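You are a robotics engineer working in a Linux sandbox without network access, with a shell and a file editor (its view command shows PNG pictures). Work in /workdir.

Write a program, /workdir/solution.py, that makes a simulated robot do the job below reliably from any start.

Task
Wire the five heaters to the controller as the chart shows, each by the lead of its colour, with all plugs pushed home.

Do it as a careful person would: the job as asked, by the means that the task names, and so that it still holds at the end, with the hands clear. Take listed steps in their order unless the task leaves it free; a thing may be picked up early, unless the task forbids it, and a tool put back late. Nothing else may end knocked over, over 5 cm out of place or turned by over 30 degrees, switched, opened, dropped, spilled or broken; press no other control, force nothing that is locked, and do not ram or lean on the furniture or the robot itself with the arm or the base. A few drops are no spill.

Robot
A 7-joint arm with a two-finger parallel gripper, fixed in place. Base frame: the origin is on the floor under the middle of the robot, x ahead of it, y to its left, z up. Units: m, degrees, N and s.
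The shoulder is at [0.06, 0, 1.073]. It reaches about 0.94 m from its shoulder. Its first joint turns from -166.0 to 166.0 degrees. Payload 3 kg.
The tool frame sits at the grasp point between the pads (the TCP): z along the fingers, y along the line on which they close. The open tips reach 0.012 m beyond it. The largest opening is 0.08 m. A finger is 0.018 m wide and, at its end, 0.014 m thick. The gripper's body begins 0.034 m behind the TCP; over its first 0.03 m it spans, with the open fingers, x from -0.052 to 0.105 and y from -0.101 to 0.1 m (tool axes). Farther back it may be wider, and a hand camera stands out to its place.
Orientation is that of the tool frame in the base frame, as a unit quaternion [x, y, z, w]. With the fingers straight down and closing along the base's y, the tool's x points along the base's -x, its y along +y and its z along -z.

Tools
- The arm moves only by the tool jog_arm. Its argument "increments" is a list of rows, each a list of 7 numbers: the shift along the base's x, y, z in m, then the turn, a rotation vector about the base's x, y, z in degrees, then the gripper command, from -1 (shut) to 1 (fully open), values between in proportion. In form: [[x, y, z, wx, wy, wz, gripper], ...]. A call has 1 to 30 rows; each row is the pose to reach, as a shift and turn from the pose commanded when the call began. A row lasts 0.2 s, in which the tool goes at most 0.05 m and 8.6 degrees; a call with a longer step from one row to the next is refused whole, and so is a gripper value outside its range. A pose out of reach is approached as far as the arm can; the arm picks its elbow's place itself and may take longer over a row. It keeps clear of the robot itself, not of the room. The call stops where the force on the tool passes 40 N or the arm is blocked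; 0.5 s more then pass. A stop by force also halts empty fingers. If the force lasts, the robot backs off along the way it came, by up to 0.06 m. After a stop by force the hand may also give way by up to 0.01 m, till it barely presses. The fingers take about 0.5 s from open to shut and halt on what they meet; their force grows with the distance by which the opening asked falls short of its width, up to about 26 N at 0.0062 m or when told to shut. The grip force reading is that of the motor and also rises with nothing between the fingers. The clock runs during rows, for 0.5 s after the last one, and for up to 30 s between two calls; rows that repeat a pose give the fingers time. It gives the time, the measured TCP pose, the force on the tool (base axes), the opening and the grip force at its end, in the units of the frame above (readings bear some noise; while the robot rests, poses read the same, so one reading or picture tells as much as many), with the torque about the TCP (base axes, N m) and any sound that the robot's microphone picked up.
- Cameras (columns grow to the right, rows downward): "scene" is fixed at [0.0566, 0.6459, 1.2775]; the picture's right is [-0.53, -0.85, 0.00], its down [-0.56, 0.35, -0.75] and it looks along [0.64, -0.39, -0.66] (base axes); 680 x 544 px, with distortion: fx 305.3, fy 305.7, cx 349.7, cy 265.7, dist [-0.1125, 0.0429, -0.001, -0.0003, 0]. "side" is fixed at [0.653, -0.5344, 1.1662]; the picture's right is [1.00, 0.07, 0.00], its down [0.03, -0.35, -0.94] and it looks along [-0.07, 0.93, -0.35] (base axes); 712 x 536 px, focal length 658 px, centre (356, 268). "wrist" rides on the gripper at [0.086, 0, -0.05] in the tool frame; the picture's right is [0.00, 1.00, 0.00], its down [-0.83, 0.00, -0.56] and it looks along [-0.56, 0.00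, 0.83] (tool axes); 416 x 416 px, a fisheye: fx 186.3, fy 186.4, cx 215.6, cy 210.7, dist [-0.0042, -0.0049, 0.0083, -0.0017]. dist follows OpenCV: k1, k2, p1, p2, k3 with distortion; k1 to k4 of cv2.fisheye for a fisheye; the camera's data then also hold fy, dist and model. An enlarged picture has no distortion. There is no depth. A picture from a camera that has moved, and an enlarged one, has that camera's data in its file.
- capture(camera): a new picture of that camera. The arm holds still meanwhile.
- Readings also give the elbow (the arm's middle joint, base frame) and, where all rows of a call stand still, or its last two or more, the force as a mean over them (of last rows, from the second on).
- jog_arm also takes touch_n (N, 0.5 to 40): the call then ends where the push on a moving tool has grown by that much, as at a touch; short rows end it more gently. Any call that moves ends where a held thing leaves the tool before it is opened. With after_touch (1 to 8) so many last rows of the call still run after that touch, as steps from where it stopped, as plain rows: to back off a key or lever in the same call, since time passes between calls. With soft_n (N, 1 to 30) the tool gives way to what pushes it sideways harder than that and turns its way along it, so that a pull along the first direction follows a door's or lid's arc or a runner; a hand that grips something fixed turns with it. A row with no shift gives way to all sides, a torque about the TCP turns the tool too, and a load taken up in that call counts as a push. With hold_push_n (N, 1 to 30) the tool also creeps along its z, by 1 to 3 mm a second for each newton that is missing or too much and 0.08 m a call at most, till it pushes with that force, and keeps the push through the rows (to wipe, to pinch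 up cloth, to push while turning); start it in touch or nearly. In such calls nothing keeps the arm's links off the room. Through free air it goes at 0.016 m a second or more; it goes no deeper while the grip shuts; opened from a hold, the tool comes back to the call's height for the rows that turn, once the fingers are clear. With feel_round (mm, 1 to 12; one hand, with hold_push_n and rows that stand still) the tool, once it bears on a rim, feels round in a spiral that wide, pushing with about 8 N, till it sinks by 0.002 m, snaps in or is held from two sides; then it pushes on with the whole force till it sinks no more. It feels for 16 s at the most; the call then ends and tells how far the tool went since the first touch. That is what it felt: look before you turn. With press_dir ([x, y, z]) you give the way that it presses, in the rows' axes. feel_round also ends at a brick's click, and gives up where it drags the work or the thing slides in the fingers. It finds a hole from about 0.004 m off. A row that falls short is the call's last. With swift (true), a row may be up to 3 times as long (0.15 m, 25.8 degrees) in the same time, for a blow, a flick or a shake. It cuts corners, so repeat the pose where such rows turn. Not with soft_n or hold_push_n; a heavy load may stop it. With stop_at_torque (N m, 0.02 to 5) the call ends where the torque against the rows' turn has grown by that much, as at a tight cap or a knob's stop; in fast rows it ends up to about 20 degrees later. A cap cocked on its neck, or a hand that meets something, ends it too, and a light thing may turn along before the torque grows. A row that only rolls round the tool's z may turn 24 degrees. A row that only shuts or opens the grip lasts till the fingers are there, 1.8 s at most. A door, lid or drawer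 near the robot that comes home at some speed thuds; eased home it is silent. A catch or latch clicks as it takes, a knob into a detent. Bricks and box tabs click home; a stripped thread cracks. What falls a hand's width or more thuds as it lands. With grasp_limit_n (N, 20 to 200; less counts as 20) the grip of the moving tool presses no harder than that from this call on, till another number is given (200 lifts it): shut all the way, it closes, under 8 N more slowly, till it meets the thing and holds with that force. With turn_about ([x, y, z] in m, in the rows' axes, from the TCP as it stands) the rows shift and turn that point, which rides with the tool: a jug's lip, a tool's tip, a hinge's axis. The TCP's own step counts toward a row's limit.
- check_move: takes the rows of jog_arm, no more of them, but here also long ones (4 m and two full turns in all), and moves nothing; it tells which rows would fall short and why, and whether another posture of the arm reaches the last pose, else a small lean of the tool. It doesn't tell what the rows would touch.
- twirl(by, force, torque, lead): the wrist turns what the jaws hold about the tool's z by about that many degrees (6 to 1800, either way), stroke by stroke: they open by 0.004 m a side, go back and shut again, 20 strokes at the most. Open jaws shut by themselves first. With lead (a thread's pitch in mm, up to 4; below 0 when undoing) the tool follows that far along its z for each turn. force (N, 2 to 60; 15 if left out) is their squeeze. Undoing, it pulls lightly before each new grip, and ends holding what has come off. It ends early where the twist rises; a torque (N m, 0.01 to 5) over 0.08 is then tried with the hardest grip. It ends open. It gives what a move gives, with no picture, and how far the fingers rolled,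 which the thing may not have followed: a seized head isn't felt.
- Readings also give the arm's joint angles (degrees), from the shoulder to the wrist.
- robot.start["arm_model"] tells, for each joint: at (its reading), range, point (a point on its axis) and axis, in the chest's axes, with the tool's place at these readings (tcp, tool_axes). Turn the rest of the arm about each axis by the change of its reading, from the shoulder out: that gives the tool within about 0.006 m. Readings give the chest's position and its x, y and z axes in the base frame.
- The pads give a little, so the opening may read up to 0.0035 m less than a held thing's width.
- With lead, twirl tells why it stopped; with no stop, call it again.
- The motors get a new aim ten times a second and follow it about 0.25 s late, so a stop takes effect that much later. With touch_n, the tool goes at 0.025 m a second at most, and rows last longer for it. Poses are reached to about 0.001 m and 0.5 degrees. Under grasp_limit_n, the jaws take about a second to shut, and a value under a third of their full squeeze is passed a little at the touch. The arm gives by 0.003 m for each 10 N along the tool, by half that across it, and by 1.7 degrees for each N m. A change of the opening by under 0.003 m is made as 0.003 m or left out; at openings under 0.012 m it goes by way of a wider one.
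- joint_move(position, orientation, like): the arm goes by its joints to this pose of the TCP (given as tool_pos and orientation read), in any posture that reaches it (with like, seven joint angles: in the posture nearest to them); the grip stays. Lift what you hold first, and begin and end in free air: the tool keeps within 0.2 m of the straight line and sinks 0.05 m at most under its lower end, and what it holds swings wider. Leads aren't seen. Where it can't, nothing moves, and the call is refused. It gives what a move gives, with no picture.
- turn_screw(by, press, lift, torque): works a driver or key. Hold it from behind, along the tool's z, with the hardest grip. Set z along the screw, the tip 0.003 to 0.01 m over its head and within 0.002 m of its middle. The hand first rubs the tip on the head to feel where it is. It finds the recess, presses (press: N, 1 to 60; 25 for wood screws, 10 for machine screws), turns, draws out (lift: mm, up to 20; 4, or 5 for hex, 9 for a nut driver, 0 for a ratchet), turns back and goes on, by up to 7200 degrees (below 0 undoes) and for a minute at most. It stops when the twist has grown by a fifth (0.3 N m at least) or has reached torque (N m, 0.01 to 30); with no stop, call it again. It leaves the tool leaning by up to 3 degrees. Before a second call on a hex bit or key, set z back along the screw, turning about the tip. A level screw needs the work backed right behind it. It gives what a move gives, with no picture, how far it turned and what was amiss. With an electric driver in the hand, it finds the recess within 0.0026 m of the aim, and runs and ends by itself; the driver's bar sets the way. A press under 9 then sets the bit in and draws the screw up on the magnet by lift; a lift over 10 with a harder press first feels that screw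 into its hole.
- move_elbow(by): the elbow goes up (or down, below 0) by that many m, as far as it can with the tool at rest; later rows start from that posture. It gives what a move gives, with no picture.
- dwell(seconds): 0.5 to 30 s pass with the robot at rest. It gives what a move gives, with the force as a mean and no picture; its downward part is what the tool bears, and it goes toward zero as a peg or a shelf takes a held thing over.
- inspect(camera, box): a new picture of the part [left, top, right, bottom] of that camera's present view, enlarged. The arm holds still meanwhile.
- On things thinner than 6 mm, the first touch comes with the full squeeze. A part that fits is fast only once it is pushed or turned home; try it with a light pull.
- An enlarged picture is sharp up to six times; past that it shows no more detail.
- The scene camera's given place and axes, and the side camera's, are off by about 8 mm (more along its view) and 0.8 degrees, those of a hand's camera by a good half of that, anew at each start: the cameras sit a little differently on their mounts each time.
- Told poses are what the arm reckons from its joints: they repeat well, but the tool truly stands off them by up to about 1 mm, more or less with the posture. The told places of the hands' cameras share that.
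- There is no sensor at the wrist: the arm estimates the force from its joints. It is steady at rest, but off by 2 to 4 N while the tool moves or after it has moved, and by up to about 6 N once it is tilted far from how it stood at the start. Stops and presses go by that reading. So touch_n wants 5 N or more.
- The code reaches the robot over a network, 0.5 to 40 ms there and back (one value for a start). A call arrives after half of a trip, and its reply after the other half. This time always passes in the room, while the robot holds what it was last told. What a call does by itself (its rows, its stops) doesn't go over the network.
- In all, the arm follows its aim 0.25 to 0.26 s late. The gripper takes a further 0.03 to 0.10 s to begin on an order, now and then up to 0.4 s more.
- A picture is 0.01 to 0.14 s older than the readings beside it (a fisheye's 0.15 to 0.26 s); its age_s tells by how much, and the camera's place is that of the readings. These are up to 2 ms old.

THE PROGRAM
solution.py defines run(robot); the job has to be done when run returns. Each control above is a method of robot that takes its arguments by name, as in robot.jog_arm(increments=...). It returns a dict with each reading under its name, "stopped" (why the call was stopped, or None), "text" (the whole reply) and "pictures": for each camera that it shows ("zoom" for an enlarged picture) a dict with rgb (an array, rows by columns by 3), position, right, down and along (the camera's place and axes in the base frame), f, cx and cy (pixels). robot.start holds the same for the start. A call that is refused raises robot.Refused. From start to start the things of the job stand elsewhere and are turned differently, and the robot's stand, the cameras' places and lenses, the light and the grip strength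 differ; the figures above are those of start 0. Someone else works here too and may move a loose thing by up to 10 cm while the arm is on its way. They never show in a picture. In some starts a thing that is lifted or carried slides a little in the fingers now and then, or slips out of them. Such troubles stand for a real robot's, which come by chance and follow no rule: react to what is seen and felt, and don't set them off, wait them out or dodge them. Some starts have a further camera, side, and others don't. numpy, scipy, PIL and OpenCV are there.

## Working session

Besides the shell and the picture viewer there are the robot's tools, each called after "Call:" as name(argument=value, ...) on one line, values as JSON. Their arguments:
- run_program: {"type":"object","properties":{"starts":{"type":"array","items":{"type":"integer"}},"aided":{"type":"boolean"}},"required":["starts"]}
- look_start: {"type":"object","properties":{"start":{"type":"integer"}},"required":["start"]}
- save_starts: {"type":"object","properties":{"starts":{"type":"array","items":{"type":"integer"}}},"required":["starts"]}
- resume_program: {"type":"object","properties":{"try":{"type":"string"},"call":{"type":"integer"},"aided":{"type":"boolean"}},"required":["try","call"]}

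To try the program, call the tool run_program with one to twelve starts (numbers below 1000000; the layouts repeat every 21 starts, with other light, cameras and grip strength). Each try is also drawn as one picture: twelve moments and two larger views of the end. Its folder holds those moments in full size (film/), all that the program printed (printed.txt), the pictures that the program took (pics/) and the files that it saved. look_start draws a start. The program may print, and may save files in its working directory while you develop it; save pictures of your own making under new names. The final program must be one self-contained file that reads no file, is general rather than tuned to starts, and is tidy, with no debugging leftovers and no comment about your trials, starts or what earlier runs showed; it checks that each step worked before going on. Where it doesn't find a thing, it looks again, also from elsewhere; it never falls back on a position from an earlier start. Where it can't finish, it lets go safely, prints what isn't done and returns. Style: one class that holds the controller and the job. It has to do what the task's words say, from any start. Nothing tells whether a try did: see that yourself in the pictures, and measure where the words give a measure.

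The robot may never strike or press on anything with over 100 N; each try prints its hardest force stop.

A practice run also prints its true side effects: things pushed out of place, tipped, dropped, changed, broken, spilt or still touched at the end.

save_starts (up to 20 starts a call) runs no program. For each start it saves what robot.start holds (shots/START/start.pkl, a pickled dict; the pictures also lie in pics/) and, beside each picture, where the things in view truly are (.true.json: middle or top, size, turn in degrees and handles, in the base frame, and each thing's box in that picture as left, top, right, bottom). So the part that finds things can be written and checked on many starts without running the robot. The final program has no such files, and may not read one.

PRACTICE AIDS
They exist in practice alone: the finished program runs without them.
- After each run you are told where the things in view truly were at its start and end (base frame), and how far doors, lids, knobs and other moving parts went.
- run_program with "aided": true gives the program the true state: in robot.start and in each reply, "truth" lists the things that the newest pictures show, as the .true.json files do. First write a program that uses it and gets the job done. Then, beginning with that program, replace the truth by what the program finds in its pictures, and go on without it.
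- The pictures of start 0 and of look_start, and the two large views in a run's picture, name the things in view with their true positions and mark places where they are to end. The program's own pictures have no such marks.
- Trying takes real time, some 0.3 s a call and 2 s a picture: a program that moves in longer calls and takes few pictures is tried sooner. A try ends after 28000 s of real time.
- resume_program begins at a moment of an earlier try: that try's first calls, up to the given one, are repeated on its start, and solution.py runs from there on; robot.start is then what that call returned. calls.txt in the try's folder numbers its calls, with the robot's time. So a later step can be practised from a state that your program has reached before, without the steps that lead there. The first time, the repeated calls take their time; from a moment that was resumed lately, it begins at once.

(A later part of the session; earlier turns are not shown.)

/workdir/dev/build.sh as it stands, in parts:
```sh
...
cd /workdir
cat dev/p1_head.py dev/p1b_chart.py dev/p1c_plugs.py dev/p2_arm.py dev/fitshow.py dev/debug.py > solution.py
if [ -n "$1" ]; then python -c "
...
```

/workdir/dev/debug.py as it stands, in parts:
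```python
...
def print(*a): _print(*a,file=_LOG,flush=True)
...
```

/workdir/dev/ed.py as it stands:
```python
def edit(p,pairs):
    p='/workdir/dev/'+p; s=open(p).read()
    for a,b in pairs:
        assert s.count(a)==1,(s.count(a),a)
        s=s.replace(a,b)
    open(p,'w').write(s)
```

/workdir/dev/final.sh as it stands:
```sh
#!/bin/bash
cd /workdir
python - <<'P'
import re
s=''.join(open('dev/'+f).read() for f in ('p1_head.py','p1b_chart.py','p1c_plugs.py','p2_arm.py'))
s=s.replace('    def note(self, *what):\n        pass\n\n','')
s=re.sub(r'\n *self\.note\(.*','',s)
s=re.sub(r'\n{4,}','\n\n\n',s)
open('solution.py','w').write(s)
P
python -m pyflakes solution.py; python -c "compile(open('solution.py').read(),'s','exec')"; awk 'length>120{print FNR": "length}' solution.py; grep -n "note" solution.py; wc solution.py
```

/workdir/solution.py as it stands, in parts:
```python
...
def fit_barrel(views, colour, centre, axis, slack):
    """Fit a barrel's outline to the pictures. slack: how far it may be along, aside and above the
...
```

```bash
cd /workdir; sed -n 760,1130p solution.py
```

```text
        bearing = angle_between([1, 0, 0], self.tcp)
        looks = list(range(-105, 106, 35))
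        while True:
            bundle = find_bundle(strands)
            if bundle is not None:
                yield bundle
                strands = []
            if not looks:
                return
            hint = np.median([angle_between([1, 0, 0], s.middle) for s in strands] or [bearing])
            looks.sort(key=lambda look: abs(look - hint))
            self.face(looks.pop(0))
            strands += find_strands(as_view(self.robot.capture(camera="wrist")["pictures"]["wrist"]))

    def find_rows_roughly(self, middle, inward):
        """The controller's and the heaters' sockets to about 1 cm, by triangulation."""
        right = np.cross(inward, UP)
        faces = [middle + depth * inward + 0.03 * UP for depth in (0.16, 0.08, 0.24)]    # the likeliest first
        seen = ([], [])
        for aside, lean, distance in ((-0.07, 22, 0.35), (0.07, 22, 0.35), (-0.18, 25, 0.33), (0.18, 25, 0.33),
                                      (0.0, 15, 0.42), (0.1, 22, 0.42), (-0.1, 22, 0.42),
                                      (-0.25, 18, 0.3), (0.25, 18, 0.3)):
            self.aim(faces[0] + aside * right, inward, lean, distance)
            for side in (-1, 1):
                view = self.enlarge(grid(faces[0] + 0.16 * side * right, right, UP, (-0.24, 0.24), (-0.05, 0.05)))
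                for ringed, sightings in enumerate(seen):
                    found = (find_socket_row(view, face, inward, ringed) for face in faces)
                    pixels = next((pixels for pixels in found if pixels is not None), None)
                    if pixels is not None:
                        sightings.insert(0, (view, pixels))
                        socket = on_plane(view, pixels[2], faces[0], UP)
                        faces.sort(key=lambda face: abs((face - socket) @ inward))
            rows = [triangulate_row(sightings) for sightings in seen]
            if all(row is not None for row in rows):
                between = rows[1][2] - rows[0][2]
                if abs(between[2]) < 0.025 and np.linalg.norm(between) > 0.25:
                    return rows
        raise Trouble("the sockets were not found")

    def measure_rows(self, rows):
        """Measure the sockets from several sides, which also tells how the camera is mounted."""
        self.mount, sightings = np.zeros(6), []
        for ringed, row in enumerate(rows):
            right = level(row[4] - row[0])
            inward = np.cross(UP, right)
            for swing, lean, aside in ((0, 25, 0), (-38, 30, 0), (0, 15, -0.075),
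                                       (0, -10, 0), (0, 15, 0.075), (38, 5, 0)):
                self.aim(row[2] + aside * right, turned(inward, swing), lean, 0.215)
                view = self.enlarge(grid(row[2], right, UP, (-0.135, 0.135), (-0.02, 0.04)))
                for k, socket in enumerate(row):
                    pixel = find_socket(view, socket, inward, ringed, 0.018)
                    if pixel is not None:
                        sightings.append((view, 5 * ringed + k, pixel))
        if min(sum(s[1] == k for s in sightings) for k in range(10)) < 3:
            raise Trouble("a socket could not be measured")
        mount, sockets, miss = fit_mount(sightings, np.concatenate(rows))
        if miss > 1.0:
            raise Trouble("the views of the sockets do not agree")
        self.mount, self.rows = mount, sockets.reshape(2, 5, 3)
        self.right = level(sum(row[4] - row[0] for row in self.rows))
        self.inward = np.cross(UP, self.right)
        self.origin = np.append(self.rows[0, 2, :2], self.rows[1, :, 2].mean() - HEATER_SOCKET_HEIGHT)

    def read_chart(self, aside):
        """Which two sockets each lead joins, from the chart and the labels over the sockets."""
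        labels = {}
        for side in (1, 0):
            self.aim(self.rows[side, 2] + aside * self.right, self.inward, 27, 0.21)
            view = self.enlarge(grid(self.rows[side, 2], self.right, UP, (-0.14, 0.14), (0, 0.035)))
            labels[side] = [label_above(view, socket, self.right, side == 0) for socket in self.rows[side]]
        behind = self.rows.mean((0, 1)) + 0.19 * self.inward + 0.15 * UP
        self.aim(behind + aside * self.right, self.inward, 42, 0.45)
        colours, *printed = zip(*chart_rows(self.enlarge(grid(behind, self.right, UP, (-0.25, 0.25), (-0.13, 0.13)))))
        self.sockets = {(colour, side): self.rows[side, k] for side in (0, 1)
                        for colour, k in zip(colours, pair_up(printed[side], labels[side]))}

    def survey(self):
        for middle, inward in self.find_leads_roughly():
            with suppress(Trouble):
                self.measure_rows(self.find_rows_roughly(middle, inward))
                break
        else:
            raise Trouble("the sockets were not found")
        for aside in (0.0, 0.025, -0.025, 0.05, -0.05):
            with suppress(Trouble):
                return self.read_chart(aside)
        raise Trouble("the chart could not be read")

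    def look_over_bench(self):
        """Map the leads from above and find the loose plugs. After setbacks the viewpoints vary."""
        swing, lean = ((0, -8), (0, -8), (20, -18), (-20, 0))[self.setbacks % 4]
        if self.setbacks:
            self.unwind()
        self.set_gap(0.08, now=False)
        ends = self.on_bench(self.rows.reshape(-1, 3))[:, 0]
        stations = np.linspace(ends.min() - 0.04, ends.max() + 0.02, 3)
        views = {}
        for station in stations[::1 if self.on_bench(self.tcp)[0] < stations[1] else -1]:
            middle = self.place(station, -0.125)
            self.aim(middle, turned(self.inward, swing), lean, 0.33)
            views[station] = self.enlarge(grid(middle, self.right, self.inward, (-0.18, 0.18), (-0.18, 0.14)))
        self.unwind()
        along = np.arange(stations[0] - 0.22, stations[-1] + 0.22, 0.001)
        points = grid(self.place(0, 0, BARREL_R), self.right, self.inward, along, np.arange(-0.34, 0.004, 0.001))
        nearest = np.abs(along[:, None] - stations).argmin(1)
        strips = [rectify(views[station], points[:, nearest == k])[0] for k, station in enumerate(stations)]
        if self.ground is None:
            self.measure_bench(points, np.concatenate(strips, 1))
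        self.scene = self.read_map(points, np.concatenate([evenly_lit(strip / self.ground) for strip in strips], 1))
        self.scene.views = views

    def measure_bench(self, points, image):
        """The colour and the edges of the bench top, from a map of it."""
        right, inward, _ = self.on_bench(points).transpose(2, 0, 1)
        self.ground = np.median(image[(inward > -0.2) & (inward < -0.03)], axis=0)
        logs = np.log(image / self.ground + 0.04)
        top = (np.ptp(logs, axis=2) < 0.15) & (logs.mean(2) > -0.5)
        gaps = np.array([right[0, 0], *right[0, top.mean(0) < 0.25], right[0, -1]])
        ends = self.on_bench(self.rows.reshape(-1, 3))[:, 0]
        self.edges = Record(front=inward[top.mean(1) > 0.4].min(), left=gaps[gaps < ends.min()].max(),
                            right=gaps[gaps > ends.max()].min())

    def read_map(self, points, ratios):
        """The colours, the cables and the loose plugs in a map of the bench."""
        right, inward, _ = self.on_bench(points).transpose(2, 0, 1)
        outside = np.max([self.edges.left - right, right - self.edges.right, self.edges.front - inward], 0)
        free = (outside < -0.003) & (inward < -0.003)
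        shares = colour_shares(ratios)
        shares[outside > 0.04] = shares[~free, -1] = 0
        maps, plugs = by_colour(shares), []
        for colour in COLOURS:
            for plug in self.name_ends(colour, find_plugs(points, pattern_maps(ratios, maps, colour, free), colour)):
                plugs.append(plug)
                free &= ~footprint(points, plug, 0.002)
        cables = cable_maps(points, ratios, plugs)
        cables[(outside > -0.01) | (inward > -0.02)] = 0
        return Record(points=points, maps=maps, cables=by_colour(cables), plugs=plugs)

    def is_mirage(self, plug):
        """Whether close looks have twice found no such plug there."""
        return sum(m.colour == plug.colour and np.linalg.norm(m.centre - plug.centre) < 0.015 for m in self.mirages) > 1

    def name_ends(self, colour, plugs):
        """The loose ones among a colour's plugs, each with the end that it is to be."""
        open_ends = [(colour, side) for side in (0, 1) if (colour, side) not in self.seated]
        taken = [self.sockets[colour, side] for side in (0, 1) if (colour, side) in self.seated]
        plugs = [plug for plug in plugs if not self.is_mirage(plug)
                 and all(np.linalg.norm((plug.centre - socket)[:2]) > 0.03 for socket in taken)][:len(open_ends)]
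        cost = np.array([[np.sum((p.centre - self.sockets[end]) ** 2) for end in open_ends] for p in plugs])
        if not plugs:
            return []
        return [changed(plugs[i], end=open_ends[k], measured=False) for i, k in zip(*linear_sum_assignment(cost))]

    def feel_bench(self):
        """Touch a bare spot of the bench: how far the finger tips reach, by the camera's heights."""
        patch = combinations(span(0.021, 0.003), span(0.021, 0.003), [0])
        spots = [self.place(*spot) for spot in combinations(np.arange(0.1, 0.4, 0.02), np.arange(-0.2, -0.1, 0.01))]
        spot = min(spots, key=lambda spot: self.clutter(spot + patch) + (self.plug_overlap(spot + patch) > 0))
        self.reach = FINGER_REACH
        self.set_gap(0, now=False)
        self.move(spot + 0.04 * UP, hand_axes(self.inward, 0))
        self.move(spot + 0.02 * UP, self.axes, step=0.01)
        if self.jog(-0.014 * UP, step=0.001, touch_n=5) and abs(self.on_bench(self.tcp)[2] - FINGER_REACH) < 0.004:
            self.reach = self.on_bench(self.tcp)[2]
        self.rise()

    def look_closely(self, plug, grip):
        """Measure a plug from just above a grip on it, together with the picture from above."""
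        self.set_gap(grip.gap, now=False)
        self.approach(grip.tcp + 0.065 * UP, grip.axes)
        above = min(self.scene.views.items(), key=lambda v: abs(v[0] - self.on_bench(plug.centre)[0]))[1]
        views = [self.close_up(plug.centre, 0.035), with_shares(above, self.ground)]
        sight = (above.place - plug.centre) / (above.place - plug.centre)[2]
        start = plug.centre + (BARREL_R - self.on_bench(plug.centre)[2]) * sight
        fits = [fit_barrel(views, plug.colour, start + up * sight, level(plug.axis),
                           (0.004, 0.004, 1e-6, 0.15, 1e-5 + 10 * up)) for up in (0, 0.002, 0.004, 0.007, 0.012)]
        centre, axis, support = max(fits, key=lambda fit: fit[2][0] + 0.5 * fit[2][1] - 40 * fit[0][2])
        ways = [way for way in (axis, -axis) if sleeve_shows(views[0], centre, way)]
        if min(support) > 0.7 and not sleeve_shows(views[1], centre, -axis):    # the sleeve may be hidden
            ways = [axis]
        if support[0] < max(0.25, 0.5 - 0.5 * support[1]) or not ways:
            self.mirages.append(plug)
            raise Trouble(f"the {plug.colour} plug is not where it was seen")
        plug.centre, plug.axis, plug.measured = centre, ways[0], True

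    # ------------------------------------------------------------ planning grips

    def home_of(self, end):
        return Record(colour=end[0], end=end, centre=self.sockets[end] - BARREL_L / 2 * self.inward, axis=self.inward)

    def plug_of(self, end):
        """That end's plug, or None if it is loose and was not seen."""
        if end in self.seated:
            return self.home_of(end)
        return next((plug for plug in self.scene.plugs if plug.end == end), None)

    def fixed_overlap(self, points):
        """How deep the points dip into the controller, the heaters or what stands beside the bench."""
        right, inward, up = self.on_bench(points).T
        first, last = np.sort(self.on_bench(self.rows.reshape(-1, 3))[:, 0])[[0, -1]]
        row = (right > first - 0.04) & (right < last + 0.03)
        beside = (right < self.edges.left - 0.03) | (right > self.edges.right + 0.03) | (inward > 0.11)
        tops = np.select([beside, row & (inward > 0.008), row & (inward > -0.002)],
                         [0.2, HEATER_HEIGHT, CASE_HEIGHT], -1)
        return (tops - up).max()

    def plug_overlap(self, points, spared=None):
        others = [p for p in self.scene.plugs if p.end != spared] + [self.home_of(end) for end in self.seated]
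        return max([(top_of(p, points) - points[:, 2]).max() for p in others], default=-1)

    def cover(self, points, share):
        """How much of the points a colour map covers."""
        pixels = (self.on_bench(points) - self.on_bench(self.scene.points[0, 0]))[None, :, :2] / 0.001
        return lookup(share, pixels).mean()

    def clutter(self, points, spared=None):
        return sum(self.cover(points, self.scene.maps[colour]) for colour in COLOURS if colour != spared)

    def rated(self, grip, plug):
        """The grip with what obstacles add to its cost."""
        points = grip.tcp + hand_points(grip.width, grip.gap) @ grip.axes.T
        overlap = self.plug_overlap(points, None if grip.kind == "cable" else plug.end)
        margin = 0.003 * (grip.kind == "barrel" and not plug.measured) * self.inward
        heading = angle_between(self.inward, -grip.axes[:, 0])
        roll = angle_between(self.inward, grip.tcp) - heading      # about what the last joint would read
        blocked = (overlap > 0.003 or self.fixed_overlap(points + margin) > 0
                   or abs(heading) > (158 if abs(roll) < 145 else 140))
        return changed(grip, cost=np.inf if blocked else grip.cost + 700 * max(overlap, 0))

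    def barrel_grips(self, plug):
        """Grips across the barrel with the pin ahead, fit for plugging it in."""
        frame, grips = frame_about(plug.axis), []
        axes = hand_axes(plug.axis, LEAN + np.clip(np.degrees(plug.axis[2]), -8, 5))
        for back, gap, high in itertools.product((0.003, 0.007), (0.028, 0.022), (False, True)):
            spot = plug.centre - back * plug.axis
            sides = np.arange(0.011, gap / 2 + 0.015, 0.002)
            if high or self.clutter(spot + combinations(span(0.006, 0.003), [*sides, *-sides], [0]) @ frame) < 0.04:
                over = spot + combinations(span(0.012, 0.002), (-0.003, 0, 0.003), [0]) @ frame
                cost = 1.0 * high + 20 * max(self.clutter(over, plug.colour) - 0.03, 0) + 40 * (back + 0.028 - gap)
                grips.append(self.rated(Record(kind="barrel", tcp=spot + (self.reach - (0.001 if high else 0.004)) * UP,
                                               axes=axes, gap=gap, width=2 * BARREL_R, depths=[0],
                                               early=0.002 if high else 0.004, cost=cost), plug))
        return grips

    def reversed_grips(self, plug):
        """Grips across the barrel with the cable ahead, for moving a plug that points away from the sockets."""
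        return [changed(grip, kind="reversed", cost=grip.cost + 1.5)
                for grip in self.barrel_grips(changed(plug, axis=-plug.axis))]

    def lengthwise_grips(self, plug):
        """Grips on the barrel's two faces, which need no room beside the plug."""
        frame, grips = frame_about(plug.axis), []
        over = self.clutter(plug.centre + combinations(span(0.034, 0.002), (-0.003, 0.003), [0]) @ frame, plug.colour)
        slope = Rotation.align_vectors(plug.axis, level(plug.axis))[0].as_matrix()
        doubt = min(self.on_bench(plug.centre)[2] - BARREL_R, 0.004)    # a plug that seems raised may lie flat
        for way, lean, aside, skew in itertools.product((1, -1), (5, 18, 22, 27, 31),
                                                        (-0.003, 0, 0.004, 0.007, 0.009), (0, -4, 4, -8, 8)):
            heading = way * frame[1]
            square = slope @ hand_axes(heading, lean)
            axes = square @ Rotation.from_euler("z", skew, degrees=True).as_matrix()
            # A leaning finger that touches the pin rolls the plug away, so it stays a little higher.
            tip, best_aside = (SLEEVE_R + 0.0002, -0.002) if lean > 10 else (PIN_R + 0.0005, 0)
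            cost = (0.5 + 0.02 * lean + 100 * abs(aside - best_aside) + 0.05 * skew ** 2 + 4 * over
                    + abs(angle_between(self.inward, heading)) / 90)
            grips.append(self.rated(Record(kind="lengthwise", axes=axes, gap=BARREL_L + 0.01, width=BARREL_L,
                                           tcp=plug.centre + square @ [aside, 0, -self.reach - tip],
                                           depths=[doubt, doubt + 0.002], early=0.004, cost=cost), plug))
        return grips

    def cable_grips(self, plug):
        """Grips on the cable where it lies flat, the nearer to the plug the better."""
        grips = []
        for spot, way in self.cable_of(plug.colour):
            near = spot + combinations(span(0.009, 0.003), span(0.021, 0.003), [0]) @ frame_about(way)
            cost = 2.5 + 15 * np.linalg.norm(spot - plug.centre) + 30 * self.clutter(near, plug.colour)
            cost += sum(2 for earlier in self.tried if np.linalg.norm(earlier - spot) < 0.02)
            for heading, lean in itertools.product((way, -way), (0, 15)):
                low = self.reach * np.cos(np.radians(lean)) + 0.009 * np.sin(np.radians(lean))
                turn = abs(angle_between(self.inward, heading))
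                grips.append(self.rated(Record(kind="cable", tcp=spot + (low - BARREL_R + 0.001) * UP, gap=0.02,
                                               axes=hand_axes(heading, lean), width=2 * CABLE_R, depths=[0.005],
                                               early=0.006, cost=cost + 0.02 * lean + turn / 180), plug))
        return grips

    def cable_of(self, colour):
        raised = [self.sockets[end] for end in self.seated if end[0] == colour]
        return [(spot, way) for spot, way in find_cable(self.scene.points, self.scene.cables[colour])
                if all(np.linalg.norm(spot - socket) > 0.13 for socket in raised)]

    def best_of(self, grips, spare=0.0):
        """The cheapest grip that the arm can reach, or None."""
        usable = sorted((grip for grip in grips if np.isfinite(grip.cost)), key=lambda grip: grip.cost)
        return next((grip for grip in usable[:30] if self.reaches(grip.tcp, grip.axes, spare)), None)

    def outwards(self, end, point):
        """How far a point lies beyond that end's socket, counted away from the other row."""
        away = np.sign((self.rows[end[1], 2] - self.rows.mean((0, 1))) @ self.right)
        return away * (point - self.sockets[end]) @ self.right

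    def nuisance(self, plug, mate):
        """What a loose plug in that place, and its cable, would cost the other loose plugs."""
        cost = 0
        for other in self.scene.plugs:
            if other.colour != plug.colour:
                along, aside, _ = np.abs(frame_about(other.axis) @ (plug.centre - other.centre))
                cost += 1.5 * (along < 0.055 and aside < 0.04)
                if mate is not None:
                    cable = root_of(plug) + np.arange(0, 0.2, 0.01)[:, None] * unit(mate.centre - plug.centre)
                    cost += 1.5 * (np.linalg.norm(cable - other.centre, axis=1).min() < 0.025)
        return cost

    def has_room(self, point):
        """Whether the hand may set something down there."""
        right, inward, _ = self.on_bench(point)
        return (self.edges.left + 0.06 < right < self.edges.right - 0.06 and self.edges.front + 0.05 < inward < -0.06
                and np.linalg.norm(point[:2]) < np.linalg.norm(self.rows[..., :2], axis=-1).max() - 0.04)

    def resting_place(self, plug, trail):
        """A clear place near a plug from which it can be taken by its barrel. A plug that trails
        that far behind the hand comes to point back the way that it came."""
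        mate, towards = self.plug_of(other_end(plug.end)), angle_between(plug.axis, self.inward)
        body = combinations(np.arange(-0.04, 0.05, 0.005), span(0.01, 0.005), [-BARREL_R])
        places = []
        for right, inward, turn in combinations(self.on_bench(plug.centre)[0] + span(0.24, 0.02),
                                                np.arange(-0.065, self.edges.front, -0.01),
                                                (0,) if trail else (0, 20, 60)):
            centre = self.place(right, inward, BARREL_R)
            distance = np.linalg.norm(centre - plug.centre)
            if distance < 0.03 or turn > abs(towards) or not self.has_room(centre):
                continue
            axis = level(plug.centre - centre) if trail else turned(level(plug.axis), turn * np.sign(towards))
            there, hand = changed(plug, centre=centre, axis=axis), centre - trail * axis
            if not self.has_room(hand):
                continue
            under = centre + body @ frame_about(axis)
            cost = (6 * distance + 0.01 * turn + 0.03 * max(abs(angle_between(axis, self.inward)) - 100, 0)
                    + 6 * self.clutter(under, plug.colour) + 5 * (self.plug_overlap(under, plug.end) > 0)
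                    + (20 if trail else 200) * max(inward + 0.135, 0) + self.nuisance(there, mate))
            if plug.end not in self.next_ends():
                cost += 100 * max(0.01 - self.outwards(plug.end, centre), 0)
            if mate is not None and mate.end in self.seated:
                cost += 300 * max(np.linalg.norm(hand - root_of(mate)) + trail - CABLE_L, 0)
            elif mate is not None:
                cost += 10 * abs(np.linalg.norm(centre - mate.centre) - np.linalg.norm(plug.centre - mate.centre))
            places.append((cost, there))
        best, best_cost = None, np.inf
        for cost, there in sorted(places, key=lambda place: place[0]):
            if cost < best_cost:
                cost += min(5, *(grip.cost for grip in self.barrel_grips(there)))
                if cost < best_cost:
                    best, best_cost = there, cost
        if best is None:
            raise Trouble("there is no clear place on the bench")
        return best

    # ------------------------------------------------------------ handling plugs

    def holds(self, width):
        return width - 0.0035 < self.reading["finger_gap"] < width + 0.001

    def sink_to(self, place, axes):
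        """Come down on a pose, the last of the way slowly; tells whether a touch ended it sooner."""
        return any(self.jog(place + above * UP - self.tcp, self.turn_to(axes), step=step, touch_n=6)
                   for above, step in ((0.004, 0.004), (0, 0.001)) if self.tcp[2] > place[2] + above)

    def take(self, grip):
        """Come down on a grip and shut the fingers; where they pass over the thing, once more a little lower."""
        self.set_gap(grip.gap, now=False)
        self.move(grip.tcp + 0.024 * UP, grip.axes, step=0.015, rest=1)
        for depth in grip.depths:
            touched = self.sink_to(grip.tcp - depth * UP, grip.axes)
```

```bash
cd /workdir; sed -n 1130,1500p solution.py
```

```text
            touched = self.sink_to(grip.tcp - depth * UP, grip.axes)
            if self.tcp[2] > grip.tcp[2] + grip.early:
                raise Trouble("something is under the fingers")
            if touched:
                self.jog(0.0007 * UP)
            self.held = changed(grip, tcp=self.tcp, axes=self.axes)
            self.set_gap(0)
            if self.holds(grip.width):
                return
            self.let_go()
            if touched:
                break
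        raise Trouble("the fingers did not take hold")

    def check_hold(self):
        if not self.holds(self.held.width):
            raise Trouble("the lead slipped in the fingers")

    def let_go(self):
        gap, self.held = self.held.gap, None
        self.set_gap(gap)

    def carry(self, place, axes):
        """Lift what is held and bring it over that pose of the TCP."""
        self.rise()
        self.move(np.append(place[:2], self.tcp[2]), axes, within=0.02, step=0.02)

    def lay_down(self, height):
        """Sink to that height, or until something is touched, and let go."""
        self.jog(min(height - self.tcp[2], 0) * UP, step=0.004, touch_n=6)
        self.let_go()

    def refined(self, plug, grip):
        """The best grip of the same kind after a close look at the plug."""
        self.look_closely(plug, grip)
        kinds = {"barrel": self.barrel_grips, "reversed": self.reversed_grips, "lengthwise": self.lengthwise_grips}
        grip = self.best_of(kinds[grip.kind](plug))
        if grip is None:
            raise Trouble(f"there is no grip on the {plug.colour} plug")
        return grip

    def shift_plug(self, plug, grip):
        """Move a plug to a clear place."""
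        trail = 0
        if grip.kind == "cable":
            self.tried.append(np.append(grip.tcp[:2], self.origin[2] + BARREL_R))
            trail = np.linalg.norm(grip.tcp - plug.centre)
            trail *= trail > 0.08
            self.approach(grip.tcp + 0.075 * UP, grip.axes)
        else:
            grip = self.refined(plug, grip)
        there = self.resting_place(plug, trail)
        self.take(grip)
        if trail:
            turn, place = np.eye(3), np.append((there.centre - trail * there.axis)[:2], self.held.tcp[2])
        else:
            turn = Rotation.from_rotvec(angle_between(plug.axis, there.axis) * UP, degrees=True).as_matrix()
            place = there.centre + turn @ (self.held.tcp - plug.centre)
        self.carry(place, turn @ self.held.axes)
        self.lay_down(place[2])
        self.mirages = [mirage for mirage in self.mirages if mirage.colour != plug.colour]

    def haul_in(self, plug, grip):
        """Lift a lead that hangs over the bench's edge as high as its other end allows, and lay it along the bench."""
        self.tried.append(np.append(grip.tcp[:2], self.origin[2] + BARREL_R))
        mate = other_end(plug.end)
        anchor = self.place(self.on_bench(grip.tcp)[0], -0.08)
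        length = 0.3
        if mate in self.seated:
            anchor = root_of(self.home_of(mate))
            length = 0.95 * np.linalg.norm(grip.tcp - anchor)
        across = np.sign((self.rows.mean((0, 1)) - anchor) @ self.right) * self.right
        self.approach(grip.tcp + 0.075 * UP, grip.axes)
        self.take(grip)
        self.move(anchor + length * UP, hand_axes(-grip.axes[:, 0], 0), within=0.1, step=0.02)
        self.move(self.place(self.on_bench(anchor + 0.8 * length * across)[0], -0.13, CARRY_HEIGHT), self.axes,
                  step=0.02)
        self.lay_down(grip.tcp[2] + 0.01)

    def measure_held(self, plug, socket):
        """The held plug's middle and axis in the tool frame, seen against the bench top."""
        self.rise()
        above = self.place(self.on_bench(0.9 * socket + 0.1 * self.rows.mean((0, 1)))[0], -0.145, CARRY_HEIGHT)
        self.move(above, hand_axes(self.inward, -5), within=0.06, step=0.02)
        self.check_hold()
        carried = self.axes @ self.held.axes.T
        centre, axis = self.tcp + carried @ (plug.centre - self.held.tcp), carried @ plug.axis
        view = with_sheen(self.close_up(centre, 0.02), plug.colour)
        fits = [fit_barrel([view], plug.colour, centre + along * axis, turned(axis, tilt, self.axes[:, 1]),
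                           (0.004, 0.001, 0.003, 0.03, 0.15))
                for along, tilt in combinations((0, -0.006, 0.006), (0, -12, 12))]
        centre, axis, (support,) = max(fits, key=lambda fit: fit[2][0])
        if support < 0.3 or not sleeve_shows(view, centre, axis):
            raise Trouble(f"the {plug.colour} plug does not sit right in the fingers")
        return (centre - self.tcp) @ self.axes, axis @ self.axes

    def enter(self, plug):
        """Bring the pin into its socket as far as it goes lightly; gives its depth."""
        socket = self.sockets[plug.end]
        centre, axis = self.measure_held(plug, socket)
        tip = centre + (BARREL_L / 2 + PIN_L) * axis
        axes = hand_axes(self.inward, LEAN)
        axes = Rotation.align_vectors(self.inward, axes @ axis)[0].as_matrix() @ axes
        lean = np.degrees(np.arcsin(axes[:, 2] @ self.inward))
        if not LEAN - 6 < lean < LEAN + 12 or centre @ axis < -0.006:
            raise Trouble(f"the {plug.colour} plug sits askew in the fingers")
        self.move(socket - 0.035 * self.inward - 0.007 * UP - axes @ tip, axes, step=0.02, rest=2)
        view = self.close_up(socket, 0.02)
        pixel = find_socket(view, socket, self.inward, False, 0.004)
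        if pixel is not None:
            socket = on_plane(view, pixel, socket, self.inward)
        self.move(socket - 0.012 * self.inward - axes @ tip, axes, step=0.01)
        self.check_hold()
        self.move(socket - 0.006 * self.inward - axes @ tip, axes, step=0.004)
        self.move(socket + 0.01 * self.inward - axes @ tip, axes, step=0.002, touch_n=6)
        self.jog(rest=2, hold_push_n=8, feel_round=4, press_dir=[float(x) for x in self.inward])
        return self.on_bench(self.tcp + self.axes @ tip)[1]

    def push_home(self, forces=PUSHES):
        """Push a started plug in, with a fresh grip further back where it stalls; tells whether it snapped home."""
        for force in forces:
            if force > forces[0]:
                self.set_gap(0.022)
                self.jog(min(-0.03 - self.on_bench(self.tcp)[1], 0) * self.inward, step=0.004, touch_n=8)
                self.set_gap(0)
            if not self.holds(2 * BARREL_R):
                return False
            self.jog((-0.005 - self.on_bench(self.tcp)[1]) * self.inward, step=0.0015, touch_n=force, soft_n=3)
            if self.snapped:
                return True
        return False

    def leave_socket(self):
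        self.let_go()
        self.jog(0.045 * UP - 0.03 * self.inward, step=0.015)
        self.get_clear()

    def back_out(self):
        """Draw a held plug clear of the sockets."""
        _, inward, up = self.on_bench(self.tcp)
        if self.held.kind == "barrel" and inward > -0.08 and 0.025 < up < CARRY_HEIGHT - 0.02:
            self.jog(-(inward + 0.085) * self.inward, step=0.006, touch_n=38)

    def plug_in(self, plug, grip):
        grip = self.refined(plug, grip)
        self.take(grip)
        for _ in range(3):
            self.snapped = False
            home = self.enter(plug) > 0.015 and (self.snapped or self.push_home())
            if home or not self.holds(2 * BARREL_R):    # a plug that is lost here may have stayed in the socket
                self.seated.add(plug.end)
                self.in_doubt |= not home
                return self.leave_socket()
            self.back_out()
        raise Trouble(f"the {plug.colour} plug did not go home")

    def press_again(self, plug):
        """Take a plug that has backed out of its socket a little, and push it home."""
        axes = hand_axes(self.inward, LEAN)
        grip = Record(kind="barrel", tcp=plug.centre - 0.003 * self.inward + 0.0085 * UP, axes=axes, gap=0.028,
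                      width=2 * BARREL_R, depths=[0], early=0.004)
        self.set_gap(grip.gap, now=False)
        self.move(grip.tcp + 0.05 * UP - 0.02 * self.inward, axes)
        self.take(grip)
        self.snapped = False
        self.push_home(PUSHES if plug.end in self.pressed_again else PUSHES[:1])
        self.pressed_again.add(plug.end)
        self.leave_socket()

    def shed_lead(self, roll):
        """Slacken a lead that hangs on the ledge of a pad, and bring the last joint to that reading.
        The lead slides off once its finger's back is turned to the pull."""
        right, _, up = self.on_bench(self.tcp)
        slack = self.place(0.7 * right + 0.3 * self.on_bench(self.rows.mean((0, 1)))[0], -0.11,
                           max(up - 0.06, CARRY_HEIGHT))
        self.jog(slack - self.tcp, self.turn_to(hand_axes(-self.axes[:, 0], 0)), step=0.01, touch_n=14)
        self.set_gap(0.08)
        for part in (0.5, 1):
            self.jog(turn=part * (self.reading["joint angles"][6] - roll) * UP, touch_n=14)

    def get_clear(self):
        """Take the empty hand so far from the sockets that a lead which hangs on it is felt, and shed that."""
        clear = self.place(self.on_bench(self.tcp)[0], -0.2, 0.27)
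        rolls = sorted((-135, -45, 45, 135), key=lambda roll: abs(abs(roll - self.reading["joint angles"][6]) - 110))
        for roll in rolls:
            legs = (self.tcp + max(CARRY_HEIGHT - self.on_bench(self.tcp)[2], 0) * UP, clear)
            caught = any(self.jog(leg - self.tcp, step=0.01, touch_n=9) for leg in legs
                         if np.linalg.norm(leg - self.tcp) > 0.005)
            if not caught and np.linalg.norm(self.reading["contact_force"]) < 12:
                return
            self.shed_lead(roll)
        raise Trouble("a lead hangs on the hand")

    def free_hand(self):
        """Put what is held back where it was taken, as far as it goes there."""
        failures = (Trouble, self.robot.Refused)
        if self.held is not None:
            with suppress(*failures):
                self.back_out()
                if self.reading["finger_gap"] > 0.001:
                    self.carry(self.held.tcp, self.held.axes)
            with suppress(*failures):
                self.lay_down(self.held.tcp[2] if self.reading["finger_gap"] > 0.001 else self.tcp[2])

    # ------------------------------------------------------------ the job

    def next_ends(self):
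        """Each row is filled from the other row outwards, so that no plug has to pass over a plugged lead."""
        waiting = sorted(self.sockets.keys() - self.seated,
                         key=lambda end: abs((self.sockets[end] - self.rows.mean((0, 1))) @ self.right))
        return [end for k, end in enumerate(waiting) if all(earlier[1] != end[1] for earlier in waiting[:k])]

    def stand_in(self, end):
        """For a plug that is out of sight: the far end of what shows of its cable, or None."""
        cable = self.cable_of(end[0])
        if not cable:
            return None
        mate = self.plug_of(other_end(end)) or self.home_of(other_end(end))
        spot, way = max(cable, key=lambda c: np.linalg.norm(c[0] - mate.centre))
        way = way * np.sign(way @ (spot - mate.centre))
        return Record(colour=end[0], end=end, centre=spot + 0.06 * way, axis=way, measured=False)

    def lies_on(self, other, plug):
        """Whether another loose plug, or the cable near it, is in the way of a plug."""
        patch = combinations(0.009 + span(0.021, 0.003), span(0.015, 0.003), [0])
        around = plug.centre + patch @ frame_about(plug.axis)
        distance = np.linalg.norm(other.centre - plug.centre)
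        return distance < 0.075 or (distance < 0.3 and self.cover(around, self.scene.cables[other.colour]) > 0.02)

    def would_be_buried(self, plug, end):
        """Whether plugging that end in would lay its cable over a loose plug, sweep that against the sockets,
        or cross the way by which it has to be dragged out."""
        outwards = self.outwards(end, plug.centre)
        if plug.end[1] != end[1] and outwards < self.outwards(end, self.rows.mean((0, 1))):
            return False
        if self.on_bench(plug.centre)[1] < -0.075:
            return outwards < 0.04
        return outwards < 0.1 or self.best_of(self.barrel_grips(plug), 0.015) is None

    def options(self, end):
        """What would bring that end on: (cost, action, plug, kinds of grip)."""
        every = (self.barrel_grips, self.reversed_grips, self.lengthwise_grips, self.cable_grips)
        plug = self.plug_of(end)
        if plug is None:
            plug = self.stand_in(end)
            if plug is None:
                return []
            hangs = self.on_bench(plug.centre)[1] < self.edges.front
            return [(3, self.haul_in if hangs else self.shift_plug, plug, [self.cable_grips])]
        others = [other for other in self.scene.plugs if other.colour != plug.colour]
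        in_front = [other for other in others if self.would_be_buried(other, end)]
        return [(10 * bool(in_front), self.plug_in, plug, [self.barrel_grips]),
                (1.5 + 10 * bool(in_front), self.shift_plug, plug, every),
                *((0.5, self.shift_plug, other, every) for other in in_front),
                *((4, self.shift_plug, other, every) for other in others if self.lies_on(other, plug))]

    def weariness(self, attempt):
        """What the same attempt in the same place, and earlier shifts of that plug, add to its cost."""
        alike = [a for a in self.attempts if (a.action, a.end) == (attempt.action, attempt.end)]
        same = sum(a.kind == attempt.kind and np.linalg.norm(a.centre - attempt.centre) < 0.02 for a in alike)
        return 1.5 * same ** 2 + 0.5 * (len(alike) - same) ** 1.5

    def choose(self):
        """The cheapest thing to do next: a record of the attempt, and the action that makes it."""
        choices = []
        for rank, end in enumerate(self.next_ends()):
            for cost, action, plug, kinds in self.options(end):
                for grips in filter(None, (kind(plug) for kind in kinds)):
                    attempt = Record(action=action.__name__, end=plug.end, centre=plug.centre, kind=grips[0].kind)
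                    choices.append((cost + 2 * rank + self.weariness(attempt), attempt, action, plug, grips))
        best = None
        for cost, attempt, action, plug, grips in sorted(choices, key=lambda c: c[0] + min(g.cost for g in c[4])):
            limit = np.inf if best is None else best[0] - cost
            grip = self.best_of([grip for grip in grips if grip.cost < limit], spare=0.015)
            if grip is not None:
                best = (cost + grip.cost, attempt, partial(action, plug, grip))
        if best is None:
            raise Trouble("no lead can be taken")
        return best[1:]

    def inspect_home(self, end):
        """The plug in that socket as the hand camera shows it, or None."""
        home = self.home_of(end)
        view = self.close_up(home.centre - 0.008 * self.inward, 0.035)
        centre, axis, (support,) = max((fit_barrel([view], end[0], home.centre - out * self.inward, home.axis,
                                                   (0.004, 0.0002, 1e-5, 0.002, 1e-4))
                                        for out in (0, 0.007, 0.014, 0.021)), key=lambda fit: fit[2][0])
        return changed(home, centre=centre) if support > 0.35 else None

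    def check_row(self, side):
        """Look at a row's plugs: push home what has backed out, and count what is gone as loose."""
        missing, found = {end for end in self.seated if end[1] == side}, []
        for lean, aside in ((-5, 0), (-15, 0.06), (-15, -0.06)):
            if missing:
                self.set_gap(0.08, now=False)
                self.aim(self.rows[side, 2] - 0.02 * self.inward + aside * self.right, self.inward, lean, 0.23)
                found += [plug for plug in map(self.inspect_home, sorted(missing)) if plug is not None]
                missing -= {plug.end for plug in found}
        self.seated -= missing
        gaps = [(self.home_of(plug.end).centre - plug.centre) @ self.inward for plug in found]
        usual = np.median([*gaps, 0.0005])      # the camera's own error, shared by the row
        backed_out = [plug for plug, gap in zip(found, gaps)
                      if gap > 0.002 or (gap > usual + 0.0008 and plug.end not in self.pressed_again)]
        for plug in backed_out:
            self.press_again(plug)
        return not missing and not backed_out

    def step(self):
        """Do one piece of the job; tells whether all of it is done."""
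        self.get_clear()
        if self.in_doubt or len(self.seated) == len(self.sockets):
            in_order = all([self.check_row(1), self.check_row(0)])
            self.in_doubt = False
            return in_order and len(self.seated) == len(self.sockets)
        self.look_over_bench()
        if self.reach is None:
            self.feel_bench()
        attempt, action = self.choose()
        self.attempts.append(attempt)
        action()
        return False

    def wire(self):
        for _ in range(MOST_STEPS):
            try:
                if self.step():
                    return
                self.setbacks = 0
            except (Trouble, self.robot.Refused) as trouble:
                print(f"Trying again: {trouble}.")
                self.setbacks += 1
                self.free_hand()
        raise Trouble("too many attempts failed")

    def run(self):
        try:
            self.survey()
            self.wire()
            print("All five heaters are wired as the chart shows, with every plug home.")
        except Exception as error:
            loose = [f"{colour} at the {SIDES[side]}" for colour in COLOURS for side in (0, 1)
                     if (colour, side) not in self.seated]
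            print(f"Stopped: {error}. Not plugged in: {', '.join(loose) or 'none, but not all are seen to be home'}.")
        if self.origin is not None:
            with suppress(Trouble, self.robot.Refused):
                self.free_hand()
                self.get_clear()


def run(robot):
    Wiring(robot).run()
```

```bash
cd /workdir; python - <<'P'
import ast,collections,builtins
src=open('solution.py').read()
t=ast.parse(src)
names=collections.Counter()
for n in ast.walk(t):
    if isinstance(n,ast.Name) and isinstance(n.ctx,ast.Load): names[n.id]+=1
    if isinstance(n,ast.Attribute) and isinstance(n.ctx,ast.Load): names[n.attr]+=1
for n in ast.walk(t):
    if isinstance(n,(ast.FunctionDef,ast.ClassDef)) and not names[n.name]: print('unused def',n.name)
    if isinstance(n,ast.Name) and isinstance(n.ctx,ast.Store) and not names[n.id] and n.id!='_': print('unused var',n.id,n.lineno)
    if isinstance(n,ast.Attribute) and isinstance(n.ctx,ast.Store) and not names[n.attr]: print('unused attr',n.attr,n.lineno)
# per-function unused locals and args; undefined globals
glob={n.name for n in t.body if isinstance(n,(ast.FunctionDef,ast.ClassDef))}
for n in t.body:
    if isinstance(n,(ast.Import,ast.ImportFrom)):
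        for a in n.names: glob.add(a.asname or a.name)
    if isinstance(n,ast.Assign):
        for x in ast.walk(n):
            if isinstance(x,ast.Name) and isinstance(x.ctx,ast.Store): glob.add(x.id)
def funcs(body):
    for n in body:
        if isinstance(n,ast.FunctionDef): yield n
        if isinstance(n,ast.ClassDef): yield from funcs(n.body)
for f in funcs(t.body):
    st={x.id for x in ast.walk(f) if isinstance(x,ast.Name) and isinstance(x.ctx,ast.Store)}|{x.arg for x in ast.walk(f) if isinstance(x,ast.arg)}|{x.name for x in ast.walk(f) if isinstance(x,(ast.FunctionDef,ast.ExceptHandler)) and x is not f and x.name}
    ld={x.id for x in ast.walk(f) if isinstance(x,ast.Name) and isinstance(x.ctx,ast.Load)}
    u=st-ld-{'_','self'}
    if u: print(f.name,'unused',u)
    und=ld-st-glob-set(dir(builtins))
    if und: print(f.name,'undefined',und)
print('ok')
P
grep -n "open(\|pickle\|truth\|STATE\|imwrite" solution.py; cp solution.py dev/final_candidate2.py; md5sum solution.py
```

```text
unused def __init__
inspect_home unused {'axis'}
ok
47f4aa027068f2650fc2d8c852d6e1bc  solution.py
```

```bash
cd /workdir; python - <<'P'
import sys; sys.path.insert(0,'dev')
from ed import edit
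edit('dev/p2_arm.py',[("""        centre, axis, (support,) = max((fit_barrel([view], end[0], home.centre - out * self.inward, home.axis,
                                                   (0.004, 0.0002, 1e-5, 0.002, 1e-4))
                                        for out in (0, 0.007, 0.014, 0.021)), key=lambda fit: fit[2][0])""",
"""        centre, _, (support,) = max((fit_barrel([view], end[0], home.centre - out * self.inward, home.axis,
                                                (0.004, 0.0002, 1e-5, 0.002, 1e-4))
                                     for out in (0, 0.007, 0.014, 0.021)), key=lambda fit: fit[2][0])""")])
P
dev/final.sh 2>&1 | grep -v pyflakes; diff solution.py dev/final_candidate2.py; cp solution.py dev/final_candidate2.py; md5sum solution.py
```

```text
 1480  9148 78256 solution.py
47f4aa027068f2650fc2d8c852d6e1bc  solution.pyTraceback (most recent call last):
  File "<stdin>", line 3, in <module>
  File "/workdir/dev/ed.py", line 2, in edit
    p='/workdir/dev/'+p; s=open(p).read()
                           ~~~~^^^
FileNotFoundError: [Errno 2] No such file or directory: '/workdir/dev/dev/p2_arm.py'
```

```bash
cd /workdir; python - <<'P'
import sys; sys.path.insert(0,'dev')
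from ed import edit
edit('p2_arm.py',[("""        centre, axis, (support,) = max((fit_barrel([view], end[0], home.centre - out * self.inward, home.axis,
                                                   (0.004, 0.0002, 1e-5, 0.002, 1e-4))
                                        for out in (0, 0.007, 0.014, 0.021)), key=lambda fit: fit[2][0])""",
"""        centre, _, (support,) = max((fit_barrel([view], end[0], home.centre - out * self.inward, home.axis,
                                                (0.004, 0.0002, 1e-5, 0.002, 1e-4))
                                     for out in (0, 0.007, 0.014, 0.021)), key=lambda fit: fit[2][0])""")])
P
dev/final.sh 2>&1 | grep -v pyflakes; diff solution.py dev/final_candidate2.py; cp solution.py dev/final_candidate2.py; md5sum solution.py
```

```text
 1480  9148 78247 solution.py
1414,1416c1414,1416
<         centre, _, (support,) = max((fit_barrel([view], end[0], home.centre - out * self.inward, home.axis,
<                                                 (0.004, 0.0002, 1e-5, 0.002, 1e-4))
<                                      for out in (0, 0.007, 0.014, 0.021)), key=lambda fit: fit[2][0])
---
>         centre, axis, (support,) = max((fit_barrel([view], end[0], home.centre - out * self.inward, home.axis,
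>                                                    (0.004, 0.0002, 1e-5, 0.002, 1e-4))
>                                         for out in (0, 0.007, 0.014, 0.021)), key=lambda fit: fit[2][0])
5acddbde254aa6a62615c1579b3689af  solution.py
```

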